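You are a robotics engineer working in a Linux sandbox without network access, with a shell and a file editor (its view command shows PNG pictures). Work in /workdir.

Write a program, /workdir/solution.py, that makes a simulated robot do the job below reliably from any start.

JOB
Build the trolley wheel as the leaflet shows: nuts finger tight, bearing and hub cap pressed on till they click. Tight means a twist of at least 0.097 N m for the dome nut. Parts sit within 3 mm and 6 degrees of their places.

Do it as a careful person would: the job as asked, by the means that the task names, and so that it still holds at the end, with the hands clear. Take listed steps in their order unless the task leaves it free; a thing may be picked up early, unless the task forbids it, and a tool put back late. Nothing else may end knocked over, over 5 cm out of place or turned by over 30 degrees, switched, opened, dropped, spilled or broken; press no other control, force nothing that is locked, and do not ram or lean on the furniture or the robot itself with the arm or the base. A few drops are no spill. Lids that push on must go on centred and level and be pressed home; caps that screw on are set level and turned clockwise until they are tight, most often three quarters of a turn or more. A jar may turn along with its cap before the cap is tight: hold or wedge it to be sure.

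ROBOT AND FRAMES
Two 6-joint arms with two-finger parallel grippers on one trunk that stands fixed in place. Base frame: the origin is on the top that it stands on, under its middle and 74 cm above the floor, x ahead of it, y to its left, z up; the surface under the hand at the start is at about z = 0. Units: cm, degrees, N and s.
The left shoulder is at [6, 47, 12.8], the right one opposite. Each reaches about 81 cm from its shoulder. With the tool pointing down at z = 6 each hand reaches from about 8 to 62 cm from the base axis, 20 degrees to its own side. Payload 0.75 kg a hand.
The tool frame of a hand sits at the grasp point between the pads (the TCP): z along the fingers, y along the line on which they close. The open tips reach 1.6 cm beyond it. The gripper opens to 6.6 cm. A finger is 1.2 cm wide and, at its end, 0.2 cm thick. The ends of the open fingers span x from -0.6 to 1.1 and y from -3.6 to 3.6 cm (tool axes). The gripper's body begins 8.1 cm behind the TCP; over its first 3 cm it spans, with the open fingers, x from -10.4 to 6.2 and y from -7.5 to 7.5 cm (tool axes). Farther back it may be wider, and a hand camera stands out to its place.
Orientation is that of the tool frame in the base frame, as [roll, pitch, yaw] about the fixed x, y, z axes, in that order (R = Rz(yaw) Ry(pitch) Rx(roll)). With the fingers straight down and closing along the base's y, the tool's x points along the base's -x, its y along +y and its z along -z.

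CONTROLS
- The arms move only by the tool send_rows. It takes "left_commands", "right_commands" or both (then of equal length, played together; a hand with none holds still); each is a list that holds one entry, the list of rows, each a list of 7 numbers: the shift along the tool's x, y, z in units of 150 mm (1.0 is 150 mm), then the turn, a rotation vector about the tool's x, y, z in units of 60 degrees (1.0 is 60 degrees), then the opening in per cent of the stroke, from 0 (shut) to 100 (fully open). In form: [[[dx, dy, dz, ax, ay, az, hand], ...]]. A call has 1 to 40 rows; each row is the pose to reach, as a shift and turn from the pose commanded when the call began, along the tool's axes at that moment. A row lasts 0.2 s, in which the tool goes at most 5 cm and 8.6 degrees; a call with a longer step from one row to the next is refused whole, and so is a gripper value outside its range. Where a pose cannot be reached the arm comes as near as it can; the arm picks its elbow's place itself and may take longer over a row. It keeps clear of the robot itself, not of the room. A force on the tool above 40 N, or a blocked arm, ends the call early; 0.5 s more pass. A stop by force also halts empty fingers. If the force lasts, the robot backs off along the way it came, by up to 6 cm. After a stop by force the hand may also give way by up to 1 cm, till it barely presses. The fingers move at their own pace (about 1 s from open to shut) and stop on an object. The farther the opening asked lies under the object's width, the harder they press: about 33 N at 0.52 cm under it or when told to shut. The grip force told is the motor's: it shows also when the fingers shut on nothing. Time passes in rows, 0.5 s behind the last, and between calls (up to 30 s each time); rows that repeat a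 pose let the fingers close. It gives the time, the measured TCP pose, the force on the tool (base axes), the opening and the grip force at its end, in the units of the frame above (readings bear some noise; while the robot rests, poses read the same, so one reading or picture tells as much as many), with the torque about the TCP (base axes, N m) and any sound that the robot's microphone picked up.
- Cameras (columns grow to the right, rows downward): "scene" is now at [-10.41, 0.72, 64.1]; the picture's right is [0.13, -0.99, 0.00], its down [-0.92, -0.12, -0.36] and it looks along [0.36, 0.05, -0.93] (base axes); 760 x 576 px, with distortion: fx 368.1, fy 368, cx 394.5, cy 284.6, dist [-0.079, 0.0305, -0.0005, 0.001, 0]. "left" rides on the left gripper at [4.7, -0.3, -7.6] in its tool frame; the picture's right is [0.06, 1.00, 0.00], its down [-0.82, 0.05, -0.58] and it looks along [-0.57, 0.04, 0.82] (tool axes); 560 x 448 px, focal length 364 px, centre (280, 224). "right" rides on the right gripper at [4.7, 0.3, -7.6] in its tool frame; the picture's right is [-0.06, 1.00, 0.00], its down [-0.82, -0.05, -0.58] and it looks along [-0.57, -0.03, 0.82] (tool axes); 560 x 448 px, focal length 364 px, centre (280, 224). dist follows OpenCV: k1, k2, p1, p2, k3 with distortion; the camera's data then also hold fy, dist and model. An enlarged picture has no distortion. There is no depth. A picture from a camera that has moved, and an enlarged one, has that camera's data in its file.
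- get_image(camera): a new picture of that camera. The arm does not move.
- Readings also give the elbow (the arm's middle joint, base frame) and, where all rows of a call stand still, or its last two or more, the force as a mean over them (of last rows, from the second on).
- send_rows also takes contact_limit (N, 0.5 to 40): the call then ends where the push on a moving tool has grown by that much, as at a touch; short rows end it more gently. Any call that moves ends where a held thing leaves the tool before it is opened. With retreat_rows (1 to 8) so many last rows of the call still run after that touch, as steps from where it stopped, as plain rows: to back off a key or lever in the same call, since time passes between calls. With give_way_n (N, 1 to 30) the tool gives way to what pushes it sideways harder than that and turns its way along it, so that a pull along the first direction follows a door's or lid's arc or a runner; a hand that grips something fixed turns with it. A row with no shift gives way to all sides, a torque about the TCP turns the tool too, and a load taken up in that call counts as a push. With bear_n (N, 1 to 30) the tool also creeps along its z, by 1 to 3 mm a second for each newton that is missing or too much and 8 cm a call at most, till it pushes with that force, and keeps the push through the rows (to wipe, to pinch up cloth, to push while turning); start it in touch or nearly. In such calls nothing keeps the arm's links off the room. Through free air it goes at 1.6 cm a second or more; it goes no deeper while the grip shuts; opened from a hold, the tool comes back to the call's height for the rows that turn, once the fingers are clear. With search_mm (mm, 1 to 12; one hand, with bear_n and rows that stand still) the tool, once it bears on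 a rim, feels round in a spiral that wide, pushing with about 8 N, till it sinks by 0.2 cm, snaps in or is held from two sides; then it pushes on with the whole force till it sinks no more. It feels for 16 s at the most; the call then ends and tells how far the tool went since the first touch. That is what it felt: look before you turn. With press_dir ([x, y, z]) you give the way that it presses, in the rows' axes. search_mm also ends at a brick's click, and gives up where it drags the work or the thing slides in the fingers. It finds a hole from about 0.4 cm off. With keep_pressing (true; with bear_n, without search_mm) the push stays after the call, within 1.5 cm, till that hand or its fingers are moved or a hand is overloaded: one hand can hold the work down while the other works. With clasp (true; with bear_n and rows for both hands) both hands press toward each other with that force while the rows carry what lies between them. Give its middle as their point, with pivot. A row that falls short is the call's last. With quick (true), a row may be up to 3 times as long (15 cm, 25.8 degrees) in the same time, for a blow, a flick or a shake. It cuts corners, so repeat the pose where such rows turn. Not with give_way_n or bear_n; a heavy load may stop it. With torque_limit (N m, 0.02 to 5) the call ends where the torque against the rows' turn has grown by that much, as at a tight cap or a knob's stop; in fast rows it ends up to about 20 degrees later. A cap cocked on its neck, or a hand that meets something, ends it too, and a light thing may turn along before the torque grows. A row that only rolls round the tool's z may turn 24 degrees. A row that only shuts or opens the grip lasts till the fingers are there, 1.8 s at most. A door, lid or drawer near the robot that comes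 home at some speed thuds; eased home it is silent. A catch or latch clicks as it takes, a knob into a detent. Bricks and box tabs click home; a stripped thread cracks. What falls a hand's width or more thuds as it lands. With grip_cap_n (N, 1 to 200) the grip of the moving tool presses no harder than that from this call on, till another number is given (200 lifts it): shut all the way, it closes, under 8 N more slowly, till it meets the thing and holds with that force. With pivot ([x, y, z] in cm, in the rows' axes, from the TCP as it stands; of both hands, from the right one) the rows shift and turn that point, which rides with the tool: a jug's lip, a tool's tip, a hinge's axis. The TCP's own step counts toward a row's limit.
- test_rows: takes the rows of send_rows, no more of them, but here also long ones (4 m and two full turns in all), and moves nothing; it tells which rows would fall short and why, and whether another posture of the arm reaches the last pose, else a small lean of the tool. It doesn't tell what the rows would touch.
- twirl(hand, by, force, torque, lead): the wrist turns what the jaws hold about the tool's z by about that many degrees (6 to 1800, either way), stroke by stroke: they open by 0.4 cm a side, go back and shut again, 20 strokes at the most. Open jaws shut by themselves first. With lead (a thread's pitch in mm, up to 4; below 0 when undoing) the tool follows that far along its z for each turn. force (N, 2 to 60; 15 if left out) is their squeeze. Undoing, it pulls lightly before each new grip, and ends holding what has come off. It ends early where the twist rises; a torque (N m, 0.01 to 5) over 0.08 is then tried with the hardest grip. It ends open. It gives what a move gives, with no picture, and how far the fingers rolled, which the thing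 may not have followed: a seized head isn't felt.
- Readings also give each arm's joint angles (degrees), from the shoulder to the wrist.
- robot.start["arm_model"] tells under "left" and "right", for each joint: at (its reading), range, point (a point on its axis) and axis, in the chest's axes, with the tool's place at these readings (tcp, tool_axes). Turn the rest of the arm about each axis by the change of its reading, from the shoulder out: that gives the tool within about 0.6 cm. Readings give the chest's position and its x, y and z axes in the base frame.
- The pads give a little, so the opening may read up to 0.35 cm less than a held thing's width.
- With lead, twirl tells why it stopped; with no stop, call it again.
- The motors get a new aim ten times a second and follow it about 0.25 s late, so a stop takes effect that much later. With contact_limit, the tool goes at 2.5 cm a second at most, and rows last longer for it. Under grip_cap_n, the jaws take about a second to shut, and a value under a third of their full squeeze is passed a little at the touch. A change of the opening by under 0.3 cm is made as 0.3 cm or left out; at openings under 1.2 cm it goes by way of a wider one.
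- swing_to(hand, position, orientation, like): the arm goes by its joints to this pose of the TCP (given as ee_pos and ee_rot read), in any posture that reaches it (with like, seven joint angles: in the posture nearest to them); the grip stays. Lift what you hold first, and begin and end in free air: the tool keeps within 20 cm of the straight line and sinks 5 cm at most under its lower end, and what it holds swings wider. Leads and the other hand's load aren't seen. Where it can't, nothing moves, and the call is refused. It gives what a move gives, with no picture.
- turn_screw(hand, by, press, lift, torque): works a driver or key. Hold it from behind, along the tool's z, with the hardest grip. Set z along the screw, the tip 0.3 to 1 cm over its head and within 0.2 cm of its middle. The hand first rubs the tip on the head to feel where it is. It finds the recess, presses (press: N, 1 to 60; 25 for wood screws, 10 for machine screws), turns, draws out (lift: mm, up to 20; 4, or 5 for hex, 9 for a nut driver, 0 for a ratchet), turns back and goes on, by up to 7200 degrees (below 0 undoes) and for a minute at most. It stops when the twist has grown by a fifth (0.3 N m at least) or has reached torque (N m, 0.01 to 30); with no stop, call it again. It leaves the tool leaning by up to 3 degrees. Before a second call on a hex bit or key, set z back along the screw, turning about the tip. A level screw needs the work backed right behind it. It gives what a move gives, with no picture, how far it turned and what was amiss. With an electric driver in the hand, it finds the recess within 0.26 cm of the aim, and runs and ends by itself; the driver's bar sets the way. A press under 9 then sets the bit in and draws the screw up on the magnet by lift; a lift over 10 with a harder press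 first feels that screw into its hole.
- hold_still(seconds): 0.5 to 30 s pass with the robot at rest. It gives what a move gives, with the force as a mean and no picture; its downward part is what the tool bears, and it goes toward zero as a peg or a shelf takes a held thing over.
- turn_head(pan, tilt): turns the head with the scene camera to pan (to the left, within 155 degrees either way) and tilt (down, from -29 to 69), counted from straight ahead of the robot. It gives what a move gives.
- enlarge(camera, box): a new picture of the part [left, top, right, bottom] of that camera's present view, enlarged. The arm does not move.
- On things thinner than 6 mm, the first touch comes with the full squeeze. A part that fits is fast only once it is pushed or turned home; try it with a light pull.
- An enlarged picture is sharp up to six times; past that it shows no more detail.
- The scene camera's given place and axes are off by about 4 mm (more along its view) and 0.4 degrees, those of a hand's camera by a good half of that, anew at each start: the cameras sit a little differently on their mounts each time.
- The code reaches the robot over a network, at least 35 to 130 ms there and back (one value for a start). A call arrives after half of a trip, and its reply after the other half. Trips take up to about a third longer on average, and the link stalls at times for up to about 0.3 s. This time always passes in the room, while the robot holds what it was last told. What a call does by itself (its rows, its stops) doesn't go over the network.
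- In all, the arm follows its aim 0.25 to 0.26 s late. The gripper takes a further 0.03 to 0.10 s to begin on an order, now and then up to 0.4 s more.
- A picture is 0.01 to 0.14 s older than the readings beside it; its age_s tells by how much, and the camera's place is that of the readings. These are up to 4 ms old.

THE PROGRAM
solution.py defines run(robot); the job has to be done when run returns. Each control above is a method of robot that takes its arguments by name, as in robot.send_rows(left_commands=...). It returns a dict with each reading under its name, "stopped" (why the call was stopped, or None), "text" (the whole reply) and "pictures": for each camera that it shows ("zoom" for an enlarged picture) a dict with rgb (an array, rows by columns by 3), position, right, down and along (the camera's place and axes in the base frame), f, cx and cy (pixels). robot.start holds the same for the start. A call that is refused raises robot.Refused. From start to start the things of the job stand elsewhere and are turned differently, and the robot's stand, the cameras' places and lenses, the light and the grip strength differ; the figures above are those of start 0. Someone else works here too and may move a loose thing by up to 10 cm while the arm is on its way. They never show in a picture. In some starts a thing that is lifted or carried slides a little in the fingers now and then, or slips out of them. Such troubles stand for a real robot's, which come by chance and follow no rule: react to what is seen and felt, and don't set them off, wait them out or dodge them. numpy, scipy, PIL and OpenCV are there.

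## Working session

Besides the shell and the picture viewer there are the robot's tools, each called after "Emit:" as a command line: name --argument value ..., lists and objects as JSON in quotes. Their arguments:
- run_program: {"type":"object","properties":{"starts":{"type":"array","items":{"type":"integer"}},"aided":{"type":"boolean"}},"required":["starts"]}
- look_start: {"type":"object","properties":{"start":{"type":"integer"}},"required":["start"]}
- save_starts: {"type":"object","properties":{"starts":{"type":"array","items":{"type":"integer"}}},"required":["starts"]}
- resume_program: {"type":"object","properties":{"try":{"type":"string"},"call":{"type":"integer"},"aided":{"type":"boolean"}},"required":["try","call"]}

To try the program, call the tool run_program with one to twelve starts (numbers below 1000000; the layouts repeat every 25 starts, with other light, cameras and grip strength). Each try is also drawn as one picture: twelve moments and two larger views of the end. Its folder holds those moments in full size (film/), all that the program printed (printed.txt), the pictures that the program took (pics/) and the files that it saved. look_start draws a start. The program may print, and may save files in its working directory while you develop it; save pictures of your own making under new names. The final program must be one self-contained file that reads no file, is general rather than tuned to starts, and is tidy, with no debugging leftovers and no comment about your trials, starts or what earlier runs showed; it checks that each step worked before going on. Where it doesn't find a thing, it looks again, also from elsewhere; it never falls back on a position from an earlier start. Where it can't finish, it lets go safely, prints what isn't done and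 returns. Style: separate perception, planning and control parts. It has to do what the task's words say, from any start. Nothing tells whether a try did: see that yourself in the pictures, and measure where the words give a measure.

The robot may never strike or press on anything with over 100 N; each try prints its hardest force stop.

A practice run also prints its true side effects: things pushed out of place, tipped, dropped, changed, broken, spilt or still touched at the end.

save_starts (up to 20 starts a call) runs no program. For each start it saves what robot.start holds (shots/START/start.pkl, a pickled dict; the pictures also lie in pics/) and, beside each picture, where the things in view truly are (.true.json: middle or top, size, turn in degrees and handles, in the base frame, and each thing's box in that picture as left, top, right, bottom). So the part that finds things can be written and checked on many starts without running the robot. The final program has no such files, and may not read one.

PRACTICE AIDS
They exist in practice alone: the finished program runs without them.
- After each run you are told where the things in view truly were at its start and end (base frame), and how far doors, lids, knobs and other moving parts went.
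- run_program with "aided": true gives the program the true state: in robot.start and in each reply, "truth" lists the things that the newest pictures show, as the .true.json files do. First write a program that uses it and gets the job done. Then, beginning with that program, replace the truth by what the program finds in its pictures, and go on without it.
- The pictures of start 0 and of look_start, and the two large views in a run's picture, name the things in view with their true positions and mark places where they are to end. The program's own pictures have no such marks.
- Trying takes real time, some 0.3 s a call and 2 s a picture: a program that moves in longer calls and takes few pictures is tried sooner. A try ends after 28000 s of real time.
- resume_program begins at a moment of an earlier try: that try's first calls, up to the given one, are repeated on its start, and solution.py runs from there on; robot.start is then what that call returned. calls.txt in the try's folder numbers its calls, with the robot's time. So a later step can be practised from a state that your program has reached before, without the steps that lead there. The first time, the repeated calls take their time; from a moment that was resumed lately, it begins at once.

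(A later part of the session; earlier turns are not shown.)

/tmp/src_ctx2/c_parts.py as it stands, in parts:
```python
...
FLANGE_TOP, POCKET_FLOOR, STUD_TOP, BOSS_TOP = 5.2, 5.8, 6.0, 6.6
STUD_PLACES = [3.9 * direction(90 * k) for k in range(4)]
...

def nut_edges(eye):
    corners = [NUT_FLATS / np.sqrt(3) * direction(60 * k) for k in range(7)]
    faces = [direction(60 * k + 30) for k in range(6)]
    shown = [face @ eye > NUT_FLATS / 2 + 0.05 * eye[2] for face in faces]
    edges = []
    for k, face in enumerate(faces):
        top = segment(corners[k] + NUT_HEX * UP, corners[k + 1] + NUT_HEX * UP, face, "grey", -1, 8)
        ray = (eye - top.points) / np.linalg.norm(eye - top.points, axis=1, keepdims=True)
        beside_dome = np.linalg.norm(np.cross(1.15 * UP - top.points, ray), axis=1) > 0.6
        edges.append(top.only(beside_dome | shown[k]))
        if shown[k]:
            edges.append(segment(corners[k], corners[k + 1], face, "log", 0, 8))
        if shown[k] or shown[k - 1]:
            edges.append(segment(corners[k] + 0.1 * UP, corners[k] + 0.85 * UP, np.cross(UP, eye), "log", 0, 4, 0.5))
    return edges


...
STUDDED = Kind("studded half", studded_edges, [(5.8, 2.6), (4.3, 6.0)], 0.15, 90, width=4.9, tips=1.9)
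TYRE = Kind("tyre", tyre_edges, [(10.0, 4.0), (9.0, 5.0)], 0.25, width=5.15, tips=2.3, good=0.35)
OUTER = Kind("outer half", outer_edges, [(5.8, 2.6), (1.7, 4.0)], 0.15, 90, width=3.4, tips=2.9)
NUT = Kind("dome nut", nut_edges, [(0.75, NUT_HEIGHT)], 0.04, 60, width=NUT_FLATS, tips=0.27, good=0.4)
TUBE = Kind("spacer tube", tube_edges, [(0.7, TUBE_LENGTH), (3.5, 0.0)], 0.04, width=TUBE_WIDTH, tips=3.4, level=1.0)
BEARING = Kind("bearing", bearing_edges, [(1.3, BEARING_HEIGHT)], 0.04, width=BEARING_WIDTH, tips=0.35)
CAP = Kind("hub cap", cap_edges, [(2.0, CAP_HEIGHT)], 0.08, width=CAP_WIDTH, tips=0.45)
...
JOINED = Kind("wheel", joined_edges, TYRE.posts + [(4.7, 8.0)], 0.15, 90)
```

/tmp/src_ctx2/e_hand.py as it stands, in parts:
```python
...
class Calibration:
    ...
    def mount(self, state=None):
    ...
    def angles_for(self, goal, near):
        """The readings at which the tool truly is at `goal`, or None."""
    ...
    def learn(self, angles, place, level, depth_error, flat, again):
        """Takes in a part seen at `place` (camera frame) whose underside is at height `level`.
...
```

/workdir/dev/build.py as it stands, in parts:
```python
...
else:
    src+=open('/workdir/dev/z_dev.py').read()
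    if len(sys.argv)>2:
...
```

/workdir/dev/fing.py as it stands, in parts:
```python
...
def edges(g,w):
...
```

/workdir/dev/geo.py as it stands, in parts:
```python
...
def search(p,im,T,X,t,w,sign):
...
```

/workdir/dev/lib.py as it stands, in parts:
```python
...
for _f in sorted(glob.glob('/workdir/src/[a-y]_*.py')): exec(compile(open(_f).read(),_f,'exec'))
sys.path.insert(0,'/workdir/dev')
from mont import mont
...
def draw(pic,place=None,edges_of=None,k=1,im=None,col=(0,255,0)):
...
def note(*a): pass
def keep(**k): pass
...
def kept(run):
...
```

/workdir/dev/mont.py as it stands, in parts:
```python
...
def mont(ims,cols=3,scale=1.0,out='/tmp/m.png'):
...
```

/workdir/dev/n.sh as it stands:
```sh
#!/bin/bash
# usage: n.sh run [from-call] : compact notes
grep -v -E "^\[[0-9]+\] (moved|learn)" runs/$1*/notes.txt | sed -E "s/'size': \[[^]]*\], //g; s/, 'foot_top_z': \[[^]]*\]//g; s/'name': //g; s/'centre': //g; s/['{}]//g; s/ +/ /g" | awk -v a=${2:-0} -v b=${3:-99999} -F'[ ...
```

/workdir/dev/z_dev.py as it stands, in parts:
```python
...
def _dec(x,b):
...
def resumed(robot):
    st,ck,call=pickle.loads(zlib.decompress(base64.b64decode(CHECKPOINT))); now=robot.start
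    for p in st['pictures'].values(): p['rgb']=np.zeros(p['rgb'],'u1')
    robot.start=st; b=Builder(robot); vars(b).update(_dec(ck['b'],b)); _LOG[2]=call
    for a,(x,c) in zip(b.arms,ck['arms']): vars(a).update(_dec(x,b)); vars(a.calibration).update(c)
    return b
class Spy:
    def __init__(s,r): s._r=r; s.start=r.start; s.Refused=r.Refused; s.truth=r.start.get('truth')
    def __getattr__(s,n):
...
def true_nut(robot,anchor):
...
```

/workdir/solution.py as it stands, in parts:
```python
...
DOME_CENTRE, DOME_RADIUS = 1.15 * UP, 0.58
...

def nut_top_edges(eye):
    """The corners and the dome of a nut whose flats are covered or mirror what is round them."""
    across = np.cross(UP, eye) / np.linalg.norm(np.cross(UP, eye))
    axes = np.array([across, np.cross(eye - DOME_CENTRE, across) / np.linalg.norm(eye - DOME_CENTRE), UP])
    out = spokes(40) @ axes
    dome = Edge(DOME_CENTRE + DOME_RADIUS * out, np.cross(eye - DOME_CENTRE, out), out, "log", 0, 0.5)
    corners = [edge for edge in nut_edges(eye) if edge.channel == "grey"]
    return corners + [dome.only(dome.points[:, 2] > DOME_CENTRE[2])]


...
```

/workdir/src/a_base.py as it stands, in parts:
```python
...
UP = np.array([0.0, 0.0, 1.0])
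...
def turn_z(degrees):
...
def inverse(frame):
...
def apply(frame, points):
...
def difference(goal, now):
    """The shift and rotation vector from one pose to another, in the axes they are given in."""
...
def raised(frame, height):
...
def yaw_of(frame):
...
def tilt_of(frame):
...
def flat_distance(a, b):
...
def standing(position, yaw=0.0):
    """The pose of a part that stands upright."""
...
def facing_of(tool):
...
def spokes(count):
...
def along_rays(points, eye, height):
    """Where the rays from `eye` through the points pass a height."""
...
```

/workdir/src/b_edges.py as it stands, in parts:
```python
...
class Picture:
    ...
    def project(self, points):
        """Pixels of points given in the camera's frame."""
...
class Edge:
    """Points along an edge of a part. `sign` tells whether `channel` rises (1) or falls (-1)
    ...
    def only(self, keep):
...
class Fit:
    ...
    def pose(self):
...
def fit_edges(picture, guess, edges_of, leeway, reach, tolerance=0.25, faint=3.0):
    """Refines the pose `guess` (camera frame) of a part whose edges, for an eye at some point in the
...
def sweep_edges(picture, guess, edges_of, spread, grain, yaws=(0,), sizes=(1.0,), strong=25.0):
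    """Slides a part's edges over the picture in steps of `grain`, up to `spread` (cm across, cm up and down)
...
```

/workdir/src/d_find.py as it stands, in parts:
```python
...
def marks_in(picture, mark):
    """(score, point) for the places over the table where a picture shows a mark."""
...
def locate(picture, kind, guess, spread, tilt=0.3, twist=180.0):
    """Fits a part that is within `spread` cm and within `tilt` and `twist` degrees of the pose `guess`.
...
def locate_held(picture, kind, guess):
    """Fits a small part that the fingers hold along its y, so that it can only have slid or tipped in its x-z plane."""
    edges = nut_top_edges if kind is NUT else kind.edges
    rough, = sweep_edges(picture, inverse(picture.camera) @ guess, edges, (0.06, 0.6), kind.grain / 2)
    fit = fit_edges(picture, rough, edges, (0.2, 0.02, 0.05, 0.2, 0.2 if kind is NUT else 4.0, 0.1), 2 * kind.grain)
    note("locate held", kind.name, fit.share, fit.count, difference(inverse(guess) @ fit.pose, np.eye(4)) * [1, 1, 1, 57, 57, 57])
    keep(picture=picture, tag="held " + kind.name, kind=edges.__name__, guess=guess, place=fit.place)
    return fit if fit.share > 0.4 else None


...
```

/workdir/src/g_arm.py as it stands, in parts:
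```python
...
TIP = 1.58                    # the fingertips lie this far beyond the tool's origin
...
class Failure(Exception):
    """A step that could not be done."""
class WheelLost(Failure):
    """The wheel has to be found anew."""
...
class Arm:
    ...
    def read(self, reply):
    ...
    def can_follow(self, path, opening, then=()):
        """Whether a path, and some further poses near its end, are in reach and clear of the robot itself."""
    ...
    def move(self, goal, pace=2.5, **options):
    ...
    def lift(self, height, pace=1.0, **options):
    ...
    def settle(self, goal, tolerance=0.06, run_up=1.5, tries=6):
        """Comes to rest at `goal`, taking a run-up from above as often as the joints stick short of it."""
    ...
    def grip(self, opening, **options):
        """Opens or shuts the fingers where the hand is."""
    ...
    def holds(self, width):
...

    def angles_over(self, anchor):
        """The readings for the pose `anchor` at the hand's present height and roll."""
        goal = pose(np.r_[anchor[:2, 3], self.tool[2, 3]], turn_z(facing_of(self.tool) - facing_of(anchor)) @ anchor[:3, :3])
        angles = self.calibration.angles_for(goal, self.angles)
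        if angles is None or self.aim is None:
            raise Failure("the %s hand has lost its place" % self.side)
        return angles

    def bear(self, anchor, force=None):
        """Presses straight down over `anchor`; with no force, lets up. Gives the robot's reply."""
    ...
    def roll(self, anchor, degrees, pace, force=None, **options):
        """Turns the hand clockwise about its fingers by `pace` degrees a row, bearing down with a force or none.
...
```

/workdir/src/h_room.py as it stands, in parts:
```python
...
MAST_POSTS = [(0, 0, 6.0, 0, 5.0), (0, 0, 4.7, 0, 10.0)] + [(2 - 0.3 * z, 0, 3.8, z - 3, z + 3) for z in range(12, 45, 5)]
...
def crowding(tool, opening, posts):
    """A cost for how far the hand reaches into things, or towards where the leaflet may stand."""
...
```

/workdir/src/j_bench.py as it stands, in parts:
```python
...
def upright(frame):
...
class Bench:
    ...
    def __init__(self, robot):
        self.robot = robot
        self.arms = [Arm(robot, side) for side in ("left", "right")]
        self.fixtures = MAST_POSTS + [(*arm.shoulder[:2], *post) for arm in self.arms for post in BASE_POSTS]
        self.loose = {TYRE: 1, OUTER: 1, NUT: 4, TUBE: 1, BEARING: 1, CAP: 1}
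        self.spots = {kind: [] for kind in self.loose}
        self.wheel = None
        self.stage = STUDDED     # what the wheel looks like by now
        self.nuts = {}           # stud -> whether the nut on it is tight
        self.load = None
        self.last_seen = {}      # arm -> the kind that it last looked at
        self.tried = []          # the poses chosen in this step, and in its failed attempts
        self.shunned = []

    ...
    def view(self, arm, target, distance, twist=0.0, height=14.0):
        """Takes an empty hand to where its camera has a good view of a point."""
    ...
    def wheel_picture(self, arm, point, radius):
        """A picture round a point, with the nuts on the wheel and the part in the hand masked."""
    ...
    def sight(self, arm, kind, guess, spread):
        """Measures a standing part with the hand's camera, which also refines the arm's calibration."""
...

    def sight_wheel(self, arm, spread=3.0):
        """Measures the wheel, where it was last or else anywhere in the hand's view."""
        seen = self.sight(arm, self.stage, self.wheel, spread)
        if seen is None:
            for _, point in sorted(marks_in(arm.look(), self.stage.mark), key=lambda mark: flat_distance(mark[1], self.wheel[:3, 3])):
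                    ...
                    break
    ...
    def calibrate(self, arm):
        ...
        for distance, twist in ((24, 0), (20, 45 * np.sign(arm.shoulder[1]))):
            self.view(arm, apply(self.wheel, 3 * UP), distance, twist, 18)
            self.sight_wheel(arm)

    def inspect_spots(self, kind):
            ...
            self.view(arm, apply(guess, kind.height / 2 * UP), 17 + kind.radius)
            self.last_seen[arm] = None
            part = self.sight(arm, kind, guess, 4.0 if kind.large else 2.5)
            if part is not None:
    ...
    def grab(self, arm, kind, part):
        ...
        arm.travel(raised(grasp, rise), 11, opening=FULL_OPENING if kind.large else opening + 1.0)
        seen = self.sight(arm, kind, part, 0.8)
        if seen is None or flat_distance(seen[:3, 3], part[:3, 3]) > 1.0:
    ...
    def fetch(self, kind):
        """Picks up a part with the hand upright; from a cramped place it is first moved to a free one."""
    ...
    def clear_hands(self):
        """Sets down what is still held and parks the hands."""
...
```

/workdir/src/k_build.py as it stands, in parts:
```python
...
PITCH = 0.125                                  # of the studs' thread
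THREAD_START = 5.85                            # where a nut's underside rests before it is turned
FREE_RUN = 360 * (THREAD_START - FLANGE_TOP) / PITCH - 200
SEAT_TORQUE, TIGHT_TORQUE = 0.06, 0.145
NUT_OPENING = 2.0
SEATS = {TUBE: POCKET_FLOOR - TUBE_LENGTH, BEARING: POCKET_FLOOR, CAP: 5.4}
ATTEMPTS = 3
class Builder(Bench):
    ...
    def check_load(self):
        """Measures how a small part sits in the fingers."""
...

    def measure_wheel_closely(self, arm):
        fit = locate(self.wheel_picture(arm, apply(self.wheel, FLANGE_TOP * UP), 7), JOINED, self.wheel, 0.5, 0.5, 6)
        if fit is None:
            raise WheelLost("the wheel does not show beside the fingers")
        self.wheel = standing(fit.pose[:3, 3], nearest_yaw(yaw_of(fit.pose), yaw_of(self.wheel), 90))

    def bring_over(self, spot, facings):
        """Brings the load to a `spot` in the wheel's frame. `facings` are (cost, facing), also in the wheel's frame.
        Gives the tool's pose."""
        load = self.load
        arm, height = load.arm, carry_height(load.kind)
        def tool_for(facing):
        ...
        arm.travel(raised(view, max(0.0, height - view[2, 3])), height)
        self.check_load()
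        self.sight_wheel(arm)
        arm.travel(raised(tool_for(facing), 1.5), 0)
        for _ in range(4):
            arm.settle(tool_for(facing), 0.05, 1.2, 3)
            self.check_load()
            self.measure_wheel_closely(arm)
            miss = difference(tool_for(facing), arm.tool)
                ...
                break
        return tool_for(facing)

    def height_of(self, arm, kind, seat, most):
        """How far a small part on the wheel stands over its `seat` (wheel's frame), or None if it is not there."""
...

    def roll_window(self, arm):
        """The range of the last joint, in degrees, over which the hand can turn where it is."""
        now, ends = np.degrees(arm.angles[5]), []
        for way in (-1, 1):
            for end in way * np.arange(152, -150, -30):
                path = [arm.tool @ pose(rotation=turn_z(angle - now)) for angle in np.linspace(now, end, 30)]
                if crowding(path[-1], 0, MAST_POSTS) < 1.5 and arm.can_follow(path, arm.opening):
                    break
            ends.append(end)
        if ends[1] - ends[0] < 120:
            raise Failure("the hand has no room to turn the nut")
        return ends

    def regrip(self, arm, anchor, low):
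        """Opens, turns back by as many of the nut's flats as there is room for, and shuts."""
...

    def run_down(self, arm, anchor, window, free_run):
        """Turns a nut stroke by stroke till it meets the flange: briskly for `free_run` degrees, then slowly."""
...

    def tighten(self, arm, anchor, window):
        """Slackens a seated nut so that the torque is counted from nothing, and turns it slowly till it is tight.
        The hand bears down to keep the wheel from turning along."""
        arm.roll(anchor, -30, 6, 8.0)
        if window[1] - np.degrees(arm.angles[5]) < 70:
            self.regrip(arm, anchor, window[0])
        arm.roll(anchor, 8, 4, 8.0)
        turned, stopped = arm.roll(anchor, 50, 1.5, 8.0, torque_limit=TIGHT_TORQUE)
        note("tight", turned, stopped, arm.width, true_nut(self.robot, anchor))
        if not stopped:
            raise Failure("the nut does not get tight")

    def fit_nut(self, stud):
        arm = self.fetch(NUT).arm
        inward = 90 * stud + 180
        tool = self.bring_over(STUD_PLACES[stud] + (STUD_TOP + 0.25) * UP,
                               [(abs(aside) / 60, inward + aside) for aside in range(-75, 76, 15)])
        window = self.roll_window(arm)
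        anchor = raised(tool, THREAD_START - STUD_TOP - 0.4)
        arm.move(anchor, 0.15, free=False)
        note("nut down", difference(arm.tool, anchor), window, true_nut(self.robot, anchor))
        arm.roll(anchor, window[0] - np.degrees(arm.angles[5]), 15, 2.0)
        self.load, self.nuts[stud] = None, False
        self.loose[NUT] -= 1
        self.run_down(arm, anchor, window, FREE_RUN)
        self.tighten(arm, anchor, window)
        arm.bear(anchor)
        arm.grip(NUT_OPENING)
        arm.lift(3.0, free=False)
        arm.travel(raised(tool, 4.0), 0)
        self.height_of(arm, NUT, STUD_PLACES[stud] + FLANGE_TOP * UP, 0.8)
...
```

View /tmp/m.png

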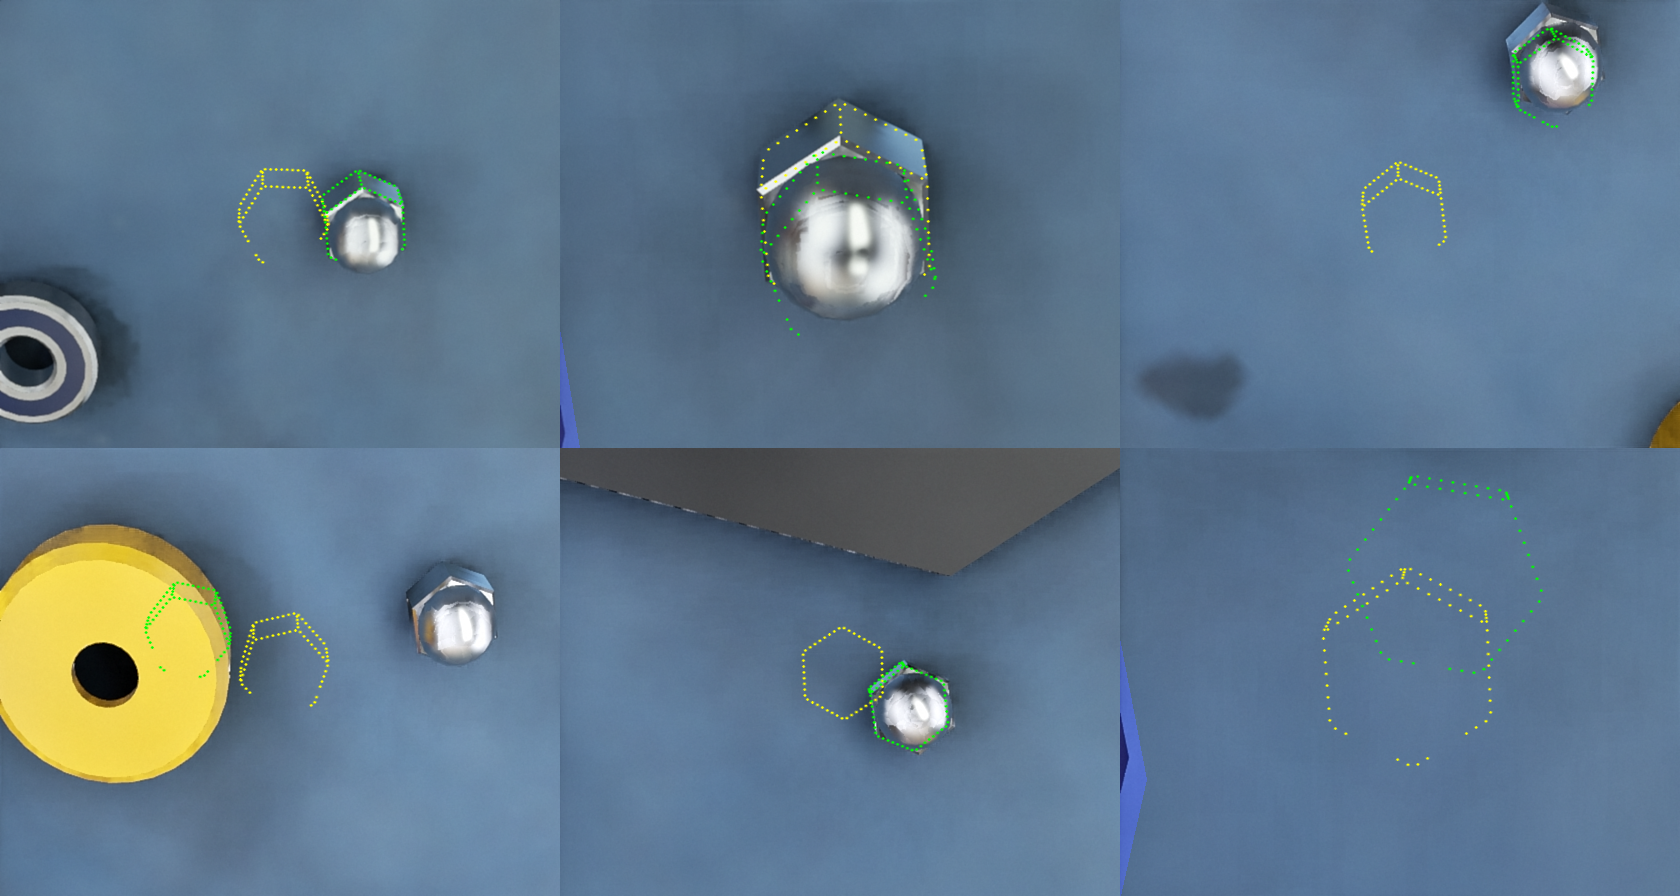

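```bash
cd /workdir; cat > /tmp/sub.py <<'E'
def sub(f,a,b,n=1):
    f='/workdir/src/'+f if '/' not in f else f
    s=open(f).read(); assert a in s,(f,a); open(f,'w').write(s.replace(a,b,n))
def subdef(f,name,new):
    """replace a whole def (top-level or method) by name"""
    import re
    f='/workdir/src/'+f if '/' not in f else f
    s=open(f).read(); m=re.search(r'^( *)def '+name+r'\(',s,re.M); assert m,name
    ind=len(m.group(1)); lines=s[m.start():].split('\n'); k=1
    while k<len(lines) and (not lines[k].strip() or len(lines[k])-len(lines[k].lstrip())>ind): k+=1
    while not lines[k-1].strip(): k-=1
    rest='\n'.join(lines[k:])
    if not new: rest=rest.lstrip('\n')
    open(f,'w').write(s[:m.start()]+new.rstrip('\n')+('\n' if new else '')+rest)
E
python3 - <<'E'
import sys; sys.path.insert(0,'/tmp')
from sub import *
sub('c_parts.py','def nut_edges(eye):','''def dome_edge(eye, channel, sign):
    """The far half of the outline of a nut's dome."""
    across = np.cross(UP, eye) / np.linalg.norm(np.cross(UP, eye))
    out = spokes(40) @ np.array([across, np.cross(eye - DOME_CENTRE, across) / np.linalg.norm(eye - DOME_CENTRE), UP])
    dome = Edge(DOME_CENTRE + DOME_RADIUS * out, np.cross(eye - DOME_CENTRE, out), out, channel, sign, 0.5)
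    return dome.only(dome.points[:, 2] > DOME_CENTRE[2])


def nut_edges(eye):''')
sub('c_parts.py','''    edges = []
    for k, face in enumerate(faces):''','''    edges = [dome_edge(eye, "R", -1)]
    for k, face in enumerate(faces):''')
subdef('c_parts.py','nut_top_edges','''def nut_top_edges(eye):
    """The corners and the dome of a nut whose flats are covered or mirror what is round them."""
    return [edge for edge in nut_edges(eye) if edge.channel == "grey"] + [dome_edge(eye, "log", 0)]
''')
subdef('d_find.py','locate','''def locate(picture, kind, guess, spread, tilt=0.3):
    """Fits a part that is within `spread` cm and `tilt` degrees of the pose `guess`. Gives None if it is not there."""
    starts = [(guess, spread if kind.large else 0.4)]
    if not kind.large:
        starts += [(standing(point * [1, 1, 0] + kind.level * UP), 0.4) for _, point in marks_in(picture, kind.mark)
                   if flat_distance(point, guess[:3, 3]) < spread]
    sizes = (0.94, 1, 1.06) if 0.06 * kind.radius > kind.grain else (1,)
    yaws, fits = np.arange(0, max(kind.symmetry, 1), 6), []
    for start, reach in starts:
        place = inverse(picture.camera) @ start
        leeway = (0.5, 0.5, 0.12 * place[2, 3], tilt, tilt, 6 if kind.symmetry else 0.01)
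        for rough in sweep_edges(picture, place, kind.edges, (reach, reach), kind.grain, yaws, sizes)[:3]:
            fits += [fit_edges(picture, rough, kind.edges, leeway, 2.5 * kind.grain, tolerance) for tolerance in (0.25, 0.6)]
    fit = max(fits, key=lambda fit: fit.count)
    note("locate", kind.name, fit.share, fit.count, fit.pose[:3, 3], yaw_of(fit.pose), tilt_of(fit.pose))
    keep(picture=picture, tag=kind.name, kind=kind.edges.__name__, guess=guess, place=fit.place, spread=spread, tilt=tilt)
    return fit if fit.share > kind.good and fit.count > 20 else None
''')
E
cat > /tmp/v.py <<'E'
import sys; sys.path.insert(0,'/workdir/dev')
from lib import *
ims=[]; NUT.good=0
for run in ('022_start0','022_start3','022_start4'):
    for k in kept(run):
        if k.get('tag')=='dome nut':
            f=locate(k['pic'],NUT,k['guess'],4 if k['spread']>1 else 1)
            if f is None: continue
            k['place']=f.place
            im=draw(k['pic'],k['place'],nut_edges); u=k['pic'].project(apply(k['place'],[0,0,.8])).astype(int); r=int(1.5*k['pic'].focal[0]/k['place'][2,3])
            im=cv2.copyMakeBorder(im,r,r,r,r,0)[max(u[1],0):u[1]+2*r,max(u[0],0):u[0]+2*r]; im=cv2.resize(im,(230,230))
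            cv2.putText(im,f"{run[-1]} {k['call']} {f.share:.2f} {f.count} z{(k['pic'].camera@k['place'])[2,3]:.2f}",(2,14),0,.5,(0,255,255),1); ims.append(im)
            cv2.putText(im,str([round(float(s),2) for s,p in marks_in(k['pic'],NUT.mark)]),(2,224),0,.5,(0,255,255),1)
print(len(ims)); mont(ims[:28],7,1.0)
E
time python3 /tmp/v.py
```

```text
21
real	0m9.967s
user	0m9.905s
sys	0m0.240s
```

View /tmp/m.png

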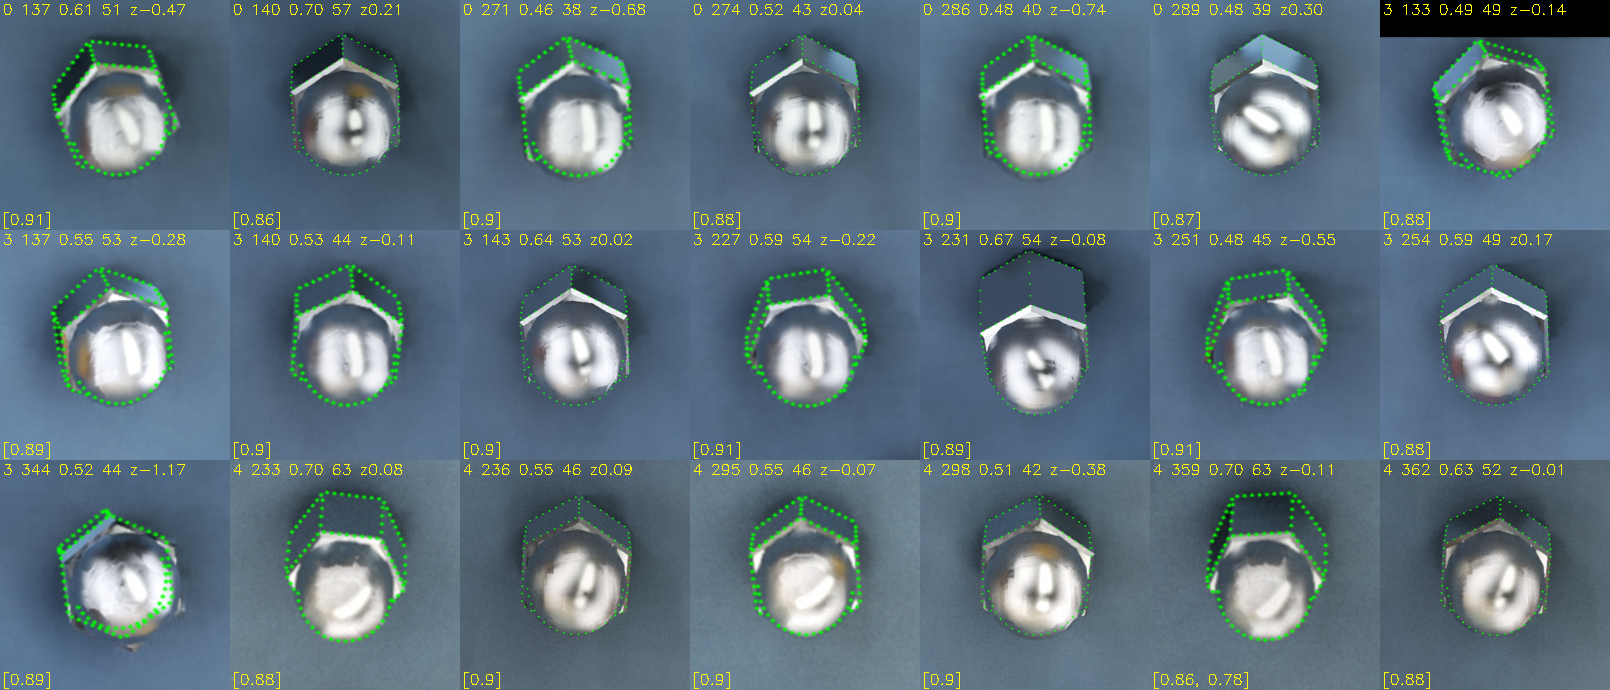

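```bash
cd /workdir; cat > /tmp/v.py <<'E'
import sys; sys.path.insert(0,'/workdir/dev')
import lib
from lib import *
NUT.good=0; S=[]
for run in ('022_start0','022_start3','022_start4'):
    for k in kept(run):
        if k.get('tag')=='dome nut':
            f=locate(k['pic'],NUT,k['guess'],4 if k['spread']>1 else 1)
            if f: S.append((k['pic'],f.place))
for z in (1.15,1.2,1.25,1.3):
    row=[]
    for r in (.56,.58,.60,.62):
        lib.DOME_CENTRE=z*UP; lib.DOME_RADIUS=r
        F=[fit_edges(p,g,nut_edges,(.5,.5,1.5,.3,.3,6),.1) for p,g in S]
        zz=np.array([f.pose[2,3] for f in F])
        row.append('%.3f z%.2f+-%.2f'%(np.mean([f.share for f in F]),np.median(zz),zz.std()))
    print(z,row)
E
time python3 /tmp/v.py
```

```text
1.15 ['0.588 z-0.01+-0.36', '0.557 z-0.08+-0.34', '0.538 z-0.22+-0.35', '0.550 z-0.07+-0.39']
1.2 ['0.564 z-0.07+-0.34', '0.534 z-0.19+-0.34', '0.541 z-0.07+-0.38', '0.547 z0.01+-0.42']
1.25 ['0.545 z-0.16+-0.34', '0.535 z-0.15+-0.37', '0.541 z-0.07+-0.41', '0.528 z0.01+-0.38']
1.3 ['0.536 z-0.29+-0.35', '0.528 z-0.06+-0.40', '0.525 z-0.06+-0.42', '0.531 z-0.07+-0.36']
real	0m15.065s
user	0m14.981s
sys	0m0.284s
```

```bash
cd /workdir; cat > /tmp/v.py <<'E'
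import sys; sys.path.insert(0,'/workdir/dev')
import lib
from lib import *
NUT.good=0; S=[]
for run in ('022_start0','022_start3','022_start4'):
    for k in kept(run):
        if k.get('tag')=='dome nut':
            f=locate(k['pic'],NUT,k['guess'],4 if k['spread']>1 else 1)
            if f: S.append((k['pic'],f.place))
for z in (1.05,1.1,1.15):
    row=[]
    for r in (.52,.54,.56,.58):
        lib.DOME_CENTRE=z*UP; lib.DOME_RADIUS=r
        F=[fit_edges(p,g,nut_edges,(.5,.5,1.5,.3,.3,6),.1) for p,g in S]
        zz=np.array([f.pose[2,3] for f in F])
        row.append('%.3f z%.2f+-%.2f'%(np.mean([f.share for f in F]),np.median(zz),zz.std()))
    print(z,row)
lib.DOME_CENTRE=1.15*UP; lib.DOME_RADIUS=.58
ims=[]
for i in (1,8,10):
    p,g=S[i]; im=draw(p,g,nut_edges,2); u=(2*p.project(apply(g,[0,0,.8]))).astype(int); ims.append(im[u[1]-260:u[1]+260,u[0]-260:u[0]+260])
mont(ims,3,1.0)
E
time python3 /tmp/v.py
```

```text
1.05 ['0.549 z-0.06+-0.34', '0.543 z-0.06+-0.36', '0.539 z-0.07+-0.35', '0.558 z-0.01+-0.36']
1.1 ['0.544 z-0.05+-0.35', '0.557 z-0.07+-0.37', '0.550 z-0.02+-0.35', '0.571 z-0.06+-0.36']
1.15 ['0.548 z-0.08+-0.36', '0.553 z0.00+-0.34', '0.588 z-0.01+-0.36', '0.557 z-0.08+-0.34']
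real	0m13.758s
user	0m13.686s
sys	0m0.276s
```

View /tmp/m.png

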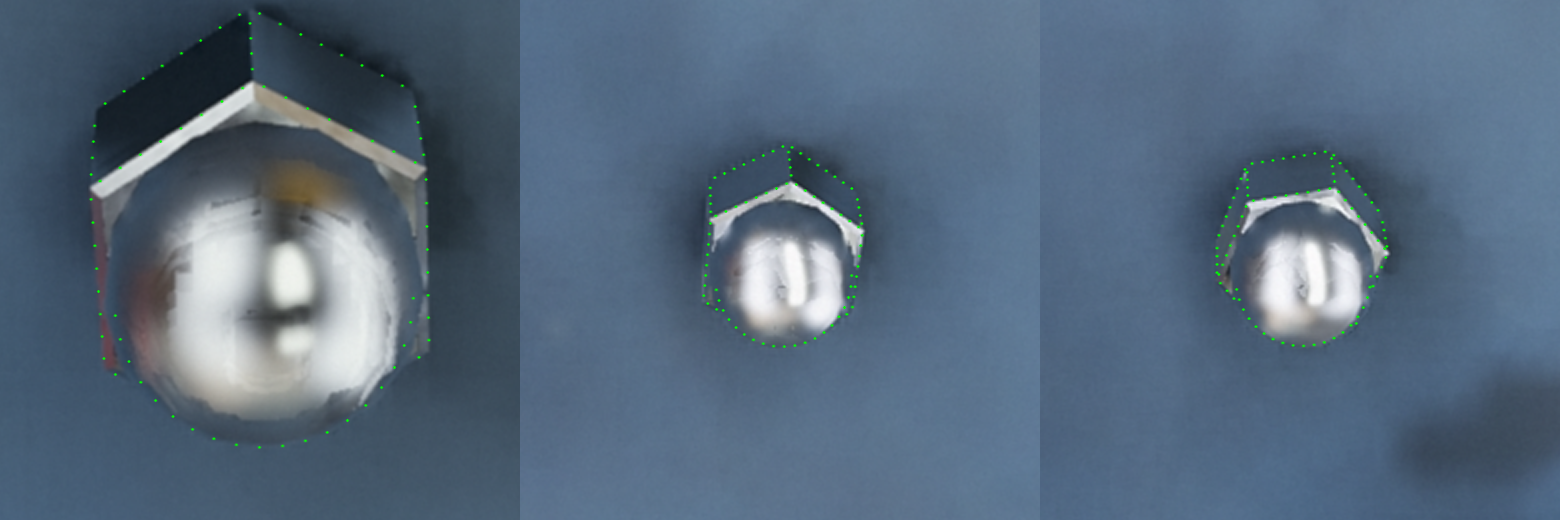

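```bash
cd /workdir; python3 - <<'E'
import sys; sys.path.insert(0,'/tmp')
from sub import *
sub('c_parts.py','edges = [dome_edge(eye, "R", -1)]','edges = []')
subdef('c_parts.py','dome_edge','')
subdef('c_parts.py','nut_top_edges','''def nut_top_edges(eye):
    """The corners and the dome of a nut whose flats are covered or mirror what is round them."""
    across = np.cross(UP, eye) / np.linalg.norm(np.cross(UP, eye))
    out = spokes(40) @ np.array([across, np.cross(eye - DOME_CENTRE, across) / np.linalg.norm(eye - DOME_CENTRE), UP])
    dome = Edge(DOME_CENTRE + DOME_RADIUS * out, np.cross(eye - DOME_CENTRE, out), out, "log", 0, 0.5)
    corners = [edge for edge in nut_edges(eye) if edge.channel == "grey"]
    return corners + [dome.only(dome.points[:, 2] > DOME_CENTRE[2])]
''')
subdef('j_bench.py','sight','''    def sight(self, arm, kind, guess, spread, again=False):
        """Measures a standing part with the hand's camera, which also refines the arm's calibration.
        `again` says that the arm has just seen the same part from elsewhere."""
        picture = self.wheel_picture(arm, apply(guess, kind.height / 2 * UP), min(kind.radius, 10 if kind is TYRE else 6) + spread)
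        fit = locate(picture, kind, guess, spread, 6.0 if kind.large else 0.3)
        if fit is None:
            return None
        if kind is STUDDED:
            twin = locate(picture, OUTER, fit.pose, 0.5, 2.0)
            if twin and twin.share > fit.share:
                return None
        flat = bool(kind.large and kind.symmetry)
        level = min((0.0, kind.level), key=lambda level: abs(fit.pose[2, 3] - level))
        level_fits = arm.calibration.learn(arm.angles, fit.place, level, 0.003 if flat else 0.008 if kind.large else 0.02, flat, again)
        camera = arm.tool @ arm.calibration.mount()
        seen = camera @ fit.place
        if level_fits and not kind.large:
            seen[:3, 3] = along_rays(apply(seen, kind.height * UP), camera[:3, 3], level + kind.height) - kind.height * UP
        return seen
''')
sub('j_bench.py','''def sight_wheel(self, arm, spread=3.0):
        """Measures the wheel, where it was last or else anywhere in the hand's view."""
        seen = self.sight(arm, self.stage, self.wheel, spread)''','''def sight_wheel(self, arm, spread=3.0, again=False):
        """Measures the wheel, where it was last or else anywhere in the hand's view."""
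        seen = self.sight(arm, self.stage, self.wheel, spread, again)''')
sub('j_bench.py','''            self.view(arm, apply(self.wheel, 3 * UP), distance, twist, 18)
            self.sight_wheel(arm)''','''            self.view(arm, apply(self.wheel, 3 * UP), distance, twist, 18)
            self.sight_wheel(arm, again=twist != 0)''')
sub('j_bench.py','''        self.last_seen = {}      # arm -> the kind that it last looked at\n''','')
sub('j_bench.py','''            self.last_seen[arm] = None
            part = self.sight(arm, kind, guess, 4.0 if kind.large else 2.5)''','''            part = self.sight(arm, kind, guess, 4.0)''')
sub('j_bench.py','seen = self.sight(arm, kind, part, 0.8)','seen = self.sight(arm, kind, part, 1.0, again=True)')

sub('k_build.py','''FREE_RUN = 360 * (THREAD_START - FLANGE_TOP) / PITCH - 200
SEAT_TORQUE, TIGHT_TORQUE = 0.06, 0.145
''','''SEAT_TORQUE, TIGHT_TORQUE = 0.06, 0.145
NUT_PRESS = 9.0                                # keeps the wheel from turning along with a nut
''')
subdef('k_build.py','measure_wheel_closely','''    def measure_wheel_closely(self, arm):
        """Refines the wheel's pose from the little that shows of it beside the fingers."""
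        picture = self.wheel_picture(arm, apply(self.wheel, FLANGE_TOP * UP), 7)
        fit = fit_edges(picture, inverse(picture.camera) @ self.wheel, JOINED.edges, (0.1, 0.1, 0.03, 0.1, 0.1, 0.3), 0.35)
        note("closely", fit.share, fit.count, difference(fit.pose, self.wheel) * [1, 1, 1, 57, 57, 57])
        keep(picture=picture, tag="closely", kind="joined_edges", guess=self.wheel, place=fit.place)
        if fit.share < 0.35:
            raise WheelLost("the wheel does not show beside the fingers")
        self.wheel = upright(fit.pose)
''')
sub('k_build.py','''            arm.settle(tool_for(facing), 0.05, 1.2, 3)
            self.check_load()
''','''            arm.settle(tool_for(facing), 0.05, 1.2, 3)
''')
sub('k_build.py','''                break
        return tool_for(facing)''','''                break
        self.check_load()
        return tool_for(facing)''')
subdef('k_build.py','roll_window','''    def roll_window(self, arm):
        """The range of the hand's roll, in degrees, over which it can turn where it is."""
        ends = []
        for way in (-1, 1):
            for end in way * np.arange(152, -150, -30):
                path = [arm.tool @ pose(rotation=turn_z(angle - arm.rolled)) for angle in np.linspace(arm.rolled, end, 30)]
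                if crowding(path[-1], 0, MAST_POSTS) < 1.5 and arm.can_follow(path, arm.opening):
                    break
            ends.append(float(end))
        if ends[1] - ends[0] < 120:
            raise Failure("the hand has no room to turn the nut")
        return ends
''')
subdef('k_build.py','regrip','''    def regrip(self, arm, anchor, low, tips):
        """Opens, turns back by as many of the nut's flats as there is room for, and shuts with the fingertips
        at the height `tips`."""
        arm.bear(anchor)
        arm.grip(NUT_OPENING)
        arm.roll(anchor, -60 * ((arm.rolled - low + 2) // 60), 20)
        for _ in range(3):
            miss = arm.tool[2, 3] - TIP - tips
            note("regrip", miss, difference(arm.tool, anchor)[:2])
            if -0.15 < miss < 0.22:
                break
            arm.settle(raised(arm.over(anchor), -miss), 0.08, 0.8, 2)
        arm.grip(0)
        if not arm.holds(NUT.width):
            raise Failure("the nut is not between the fingers")
''')
subdef('k_build.py','run_down','''    def run_down(self, arm, anchor, window, height):
        """Turns a nut that stands `height` over the flange down stroke by stroke: briskly at first,
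        then slowly till it meets the flange."""
        while height > -0.4:
            if window[1] - arm.rolled < 30:
                self.regrip(arm, anchor, window[0], self.wheel[2, 3] + FLANGE_TOP + max(height, 0) + NUT.tips)
            room, free = window[1] - arm.rolled, 360 * (height - 0.04) / PITCH
            degrees, pace = (free, 20) if free > 30 else (120, 4)
            turned, stopped = arm.roll(anchor, min(room, degrees), pace, NUT_PRESS, torque_limit=SEAT_TORQUE)
            height -= PITCH * turned / 360
            note("stroke", round(turned), height, arm.tool[2, 3] - TIP - self.wheel[2, 3] - FLANGE_TOP, arm.width, stopped, true_nut(self.robot, anchor))
            if stopped:
                return
        raise Failure("the nut does not come down")
''')
subdef('k_build.py','tighten','''    def tighten(self, arm, anchor, window):
        """Slackens a seated nut so that the torque is counted from nothing, and turns it slowly till it is tight."""
        arm.roll(anchor, -30, 6, NUT_PRESS)
        note("slack", arm.width, true_nut(self.robot, anchor))
        if window[1] - arm.rolled < 70:
            self.regrip(arm, anchor, window[0], self.wheel[2, 3] + FLANGE_TOP + NUT.tips)
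        arm.roll(anchor, 6, 3, NUT_PRESS)
        turned, stopped = arm.roll(anchor, 50, 1.5, NUT_PRESS, torque_limit=TIGHT_TORQUE)
        note("tight", turned, stopped, arm.width, arm.reply[arm.side + "_grip_force"], true_nut(self.robot, anchor))
        if not stopped:
            raise Failure("the nut does not get tight")
''')
subdef('k_build.py','fit_nut','''    def fit_nut(self, stud):
        arm = self.fetch(NUT).arm
        tool = self.bring_over(STUD_PLACES[stud] + (STUD_TOP + 0.25) * UP, [(0, facing) for facing in range(0, 360, 15)])
        window = self.roll_window(arm)
        anchor = raised(tool, THREAD_START - STUD_TOP - 0.4)
        arm.move(anchor, 0.15, free=False)
        note("nut down", difference(arm.tool, anchor), arm.rolled, window, true_nut(self.robot, anchor))
        self.load, self.nuts[stud] = None, False
        self.loose[NUT] -= 1
        self.run_down(arm, anchor, window, THREAD_START - FLANGE_TOP)
        self.tighten(arm, anchor, window)
        arm.bear(anchor)
        arm.grip(NUT_OPENING)
        arm.lift(3.0, free=False)
        self.height_of(arm, NUT, STUD_PLACES[stud] + FLANGE_TOP * UP, 0.8)
        note(true_nut(self.robot, anchor))
        self.nuts[stud] = True
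''')
subdef('g_arm.py','angles_over','''    def over(self, anchor):
        """The pose `anchor`, but at the hand's present height and roll."""
        return pose(np.r_[anchor[:2, 3], self.tool[2, 3]], turn_z(facing_of(self.tool) - facing_of(anchor)) @ anchor[:3, :3])

    def angles_over(self, anchor):
        angles = self.calibration.angles_for(self.over(anchor), self.angles)
        if angles is None or self.aim is None:
            raise Failure("the %s hand has lost its place" % self.side)
        return angles
''')
sub('dev/z_dev.py',"for a,(x,c) in zip(b.arms,ck['arms']): vars(a).update(_dec(x,b)); vars(a.calibration).update(c)\n","for a,(x,c) in zip(b.arms,ck['arms']): vars(a).update(_dec(x,b)); vars(a.calibration).update(c)\n    r=robot.hold_still(seconds=.5)\n    for a in b.arms: a.read(r)\n")
E
cat > dev/x7.py <<'E'
def experiment(robot):
    b=resumed(robot)
    for step in [(b.fit_nut,0),(b.fit_nut,2),(b.fit_tube,),(b.fit_pressed,BEARING,1.8),(b.fit_pressed,CAP,2.2)]:
        note('=====',step[0].__name__); step[0](*step[1:])
    b.clear_hands()
E
python3 dev/build.py dev/x7.py 022_start4 228
```

```text
(no output)
```

Emit:
resume_program --try "022_start4" --call 228 --aided true

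```text
start 4: the program ran to its end; ended at 305 s after 26 calls; force stops 0; side effects: trolley nut3 is still touched; picture: runs/024_start4/film.png
truly, at the start (base frame, cm): studded rim half middle [18.1, 5.9, 3.0], turned 162.0 degrees; trolley tyre middle [21.6, -22.6, 2.5], turned 126.0 degrees; outer rim half middle [7.2, 25.2, 2.0], turned 169.0 degrees; spacer tube middle [19.7, 42.3, 3.4], turned 109.0 degrees; dome nut middle [34.2, 18.9, 0.9], turned 113.0 degrees; dome nut middle [28.6, 30.8, 0.9], turned 91.0 degrees; dome nut middle [30.2, 19.1, 0.9], turned 103.0 degrees; dome nut middle [34.7, 25.4, 0.9], turned 109.0 degrees; wheel bearing middle [17.5, 27.1, 0.4], turned 81.0 degrees; hub cap middle [29.3, 36.5, 0.7], turned 95.0 degrees; peg block middle [19.7, 42.3, 1.2], turned 109.0 degrees
truly, at the end (base frame, cm): studded rim half middle [18.2, 6.2, 3.0], turned 164.0 degrees; trolley tyre middle [18.3, 6.2, 2.6], turned 113.0 degrees; outer rim half middle [18.2, 6.2, 4.6], turned 164.0 degrees; spacer tube middle [19.7, 42.3, 3.4], turned 109.0 degrees; dome nut middle [34.2, 18.9, 0.9], turned 113.0 degrees; dome nut middle [28.6, 30.8, 0.9], turned 91.0 degrees; dome nut middle [30.2, 19.1, 0.9], turned 103.0 degrees; dome nut middle [22.0, 4.8, 7.0], turned 104.0 degrees; wheel bearing middle [17.5, 27.1, 0.4], turned 81.0 degrees; hub cap middle [29.3, 36.5, 0.7], turned 95.0 degrees; peg block middle [19.7, 42.3, 1.2], turned 109.0 degrees; leaflet middle [-18.1, 4.7, 13.3], turned 88.0 degrees
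~~~~~^^^^^
  File "solution.py", line 1600, in measure_wheel_closely
    raise WheelLost("the wheel does not show beside the fingers")
<run_path>.WheelLost: the wheel does not show beside the fingers
```

```bash
cd /workdir; W=200 dev/n.sh 024_start4 | head -20; cat > /tmp/v.py <<'E'
import sys; sys.path.insert(0,'/workdir/dev')
from lib import *
ims=[]
for k in kept('024_start4'):
    if k.get('tag') in('wheel','closely'):
        ims.append(draw(k['pic'],k['place'],joined_edges,im=draw(k['pic'],inverse(k['pic'].camera)@k['guess'],joined_edges,col=(0,255,255))))
mont(ims,3,1.0)
E
python3 /tmp/v.py
```

```text
[229] ===== fit_nut
[232] chose 1.33 [32.37 27.25 9.46] -0.58 15.0
[234] locate dome nut 0.7 49 [34.86 24.79 -0.01] 48.45 0.03
[235] chose 3.92 [34.85 24.8 1.85] -33.99 0.0
[237] locate dome nut 0.84 54 [34.8 24.91 0.26] 48.43 0.05
[241] grabbed dome nut [0. 0. 1.88] 1.22
[243] chose 0.05 [20.78 5.89 8.18] -4.91 0.0
[245] locate held dome nut 0.44 12 [-0. -0.01 0.01 -0.01 -0. -0. ]
[246] locate wheel 0.64 63 [18.12 5.48 -0.15] -17.63 1.14
[254] closely 0.27 29 [-0.08 0.14 0. -0.01 -0.01 -0.1 ]
[254] Traceback (most recent call last):
 File "solution.py", line 1836, in devrun
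 try: f(spy)
 ~^^^^^
 File "solution.py", line 1845, in experiment
 note(=====,step[0].__name__); step[0](*step[1:])
 ~~~~~~~^^^^^^^^^^^
 File "solution.py", line 1696, in fit_nut
 tool = self.bring_over(STUD_PLACES[stud] + (STUD_TOP + 0.25) * UP, [(0, facing) for facing in range(0, 360, 15)])
 File "solution.py", line 1620, in bring_over
```

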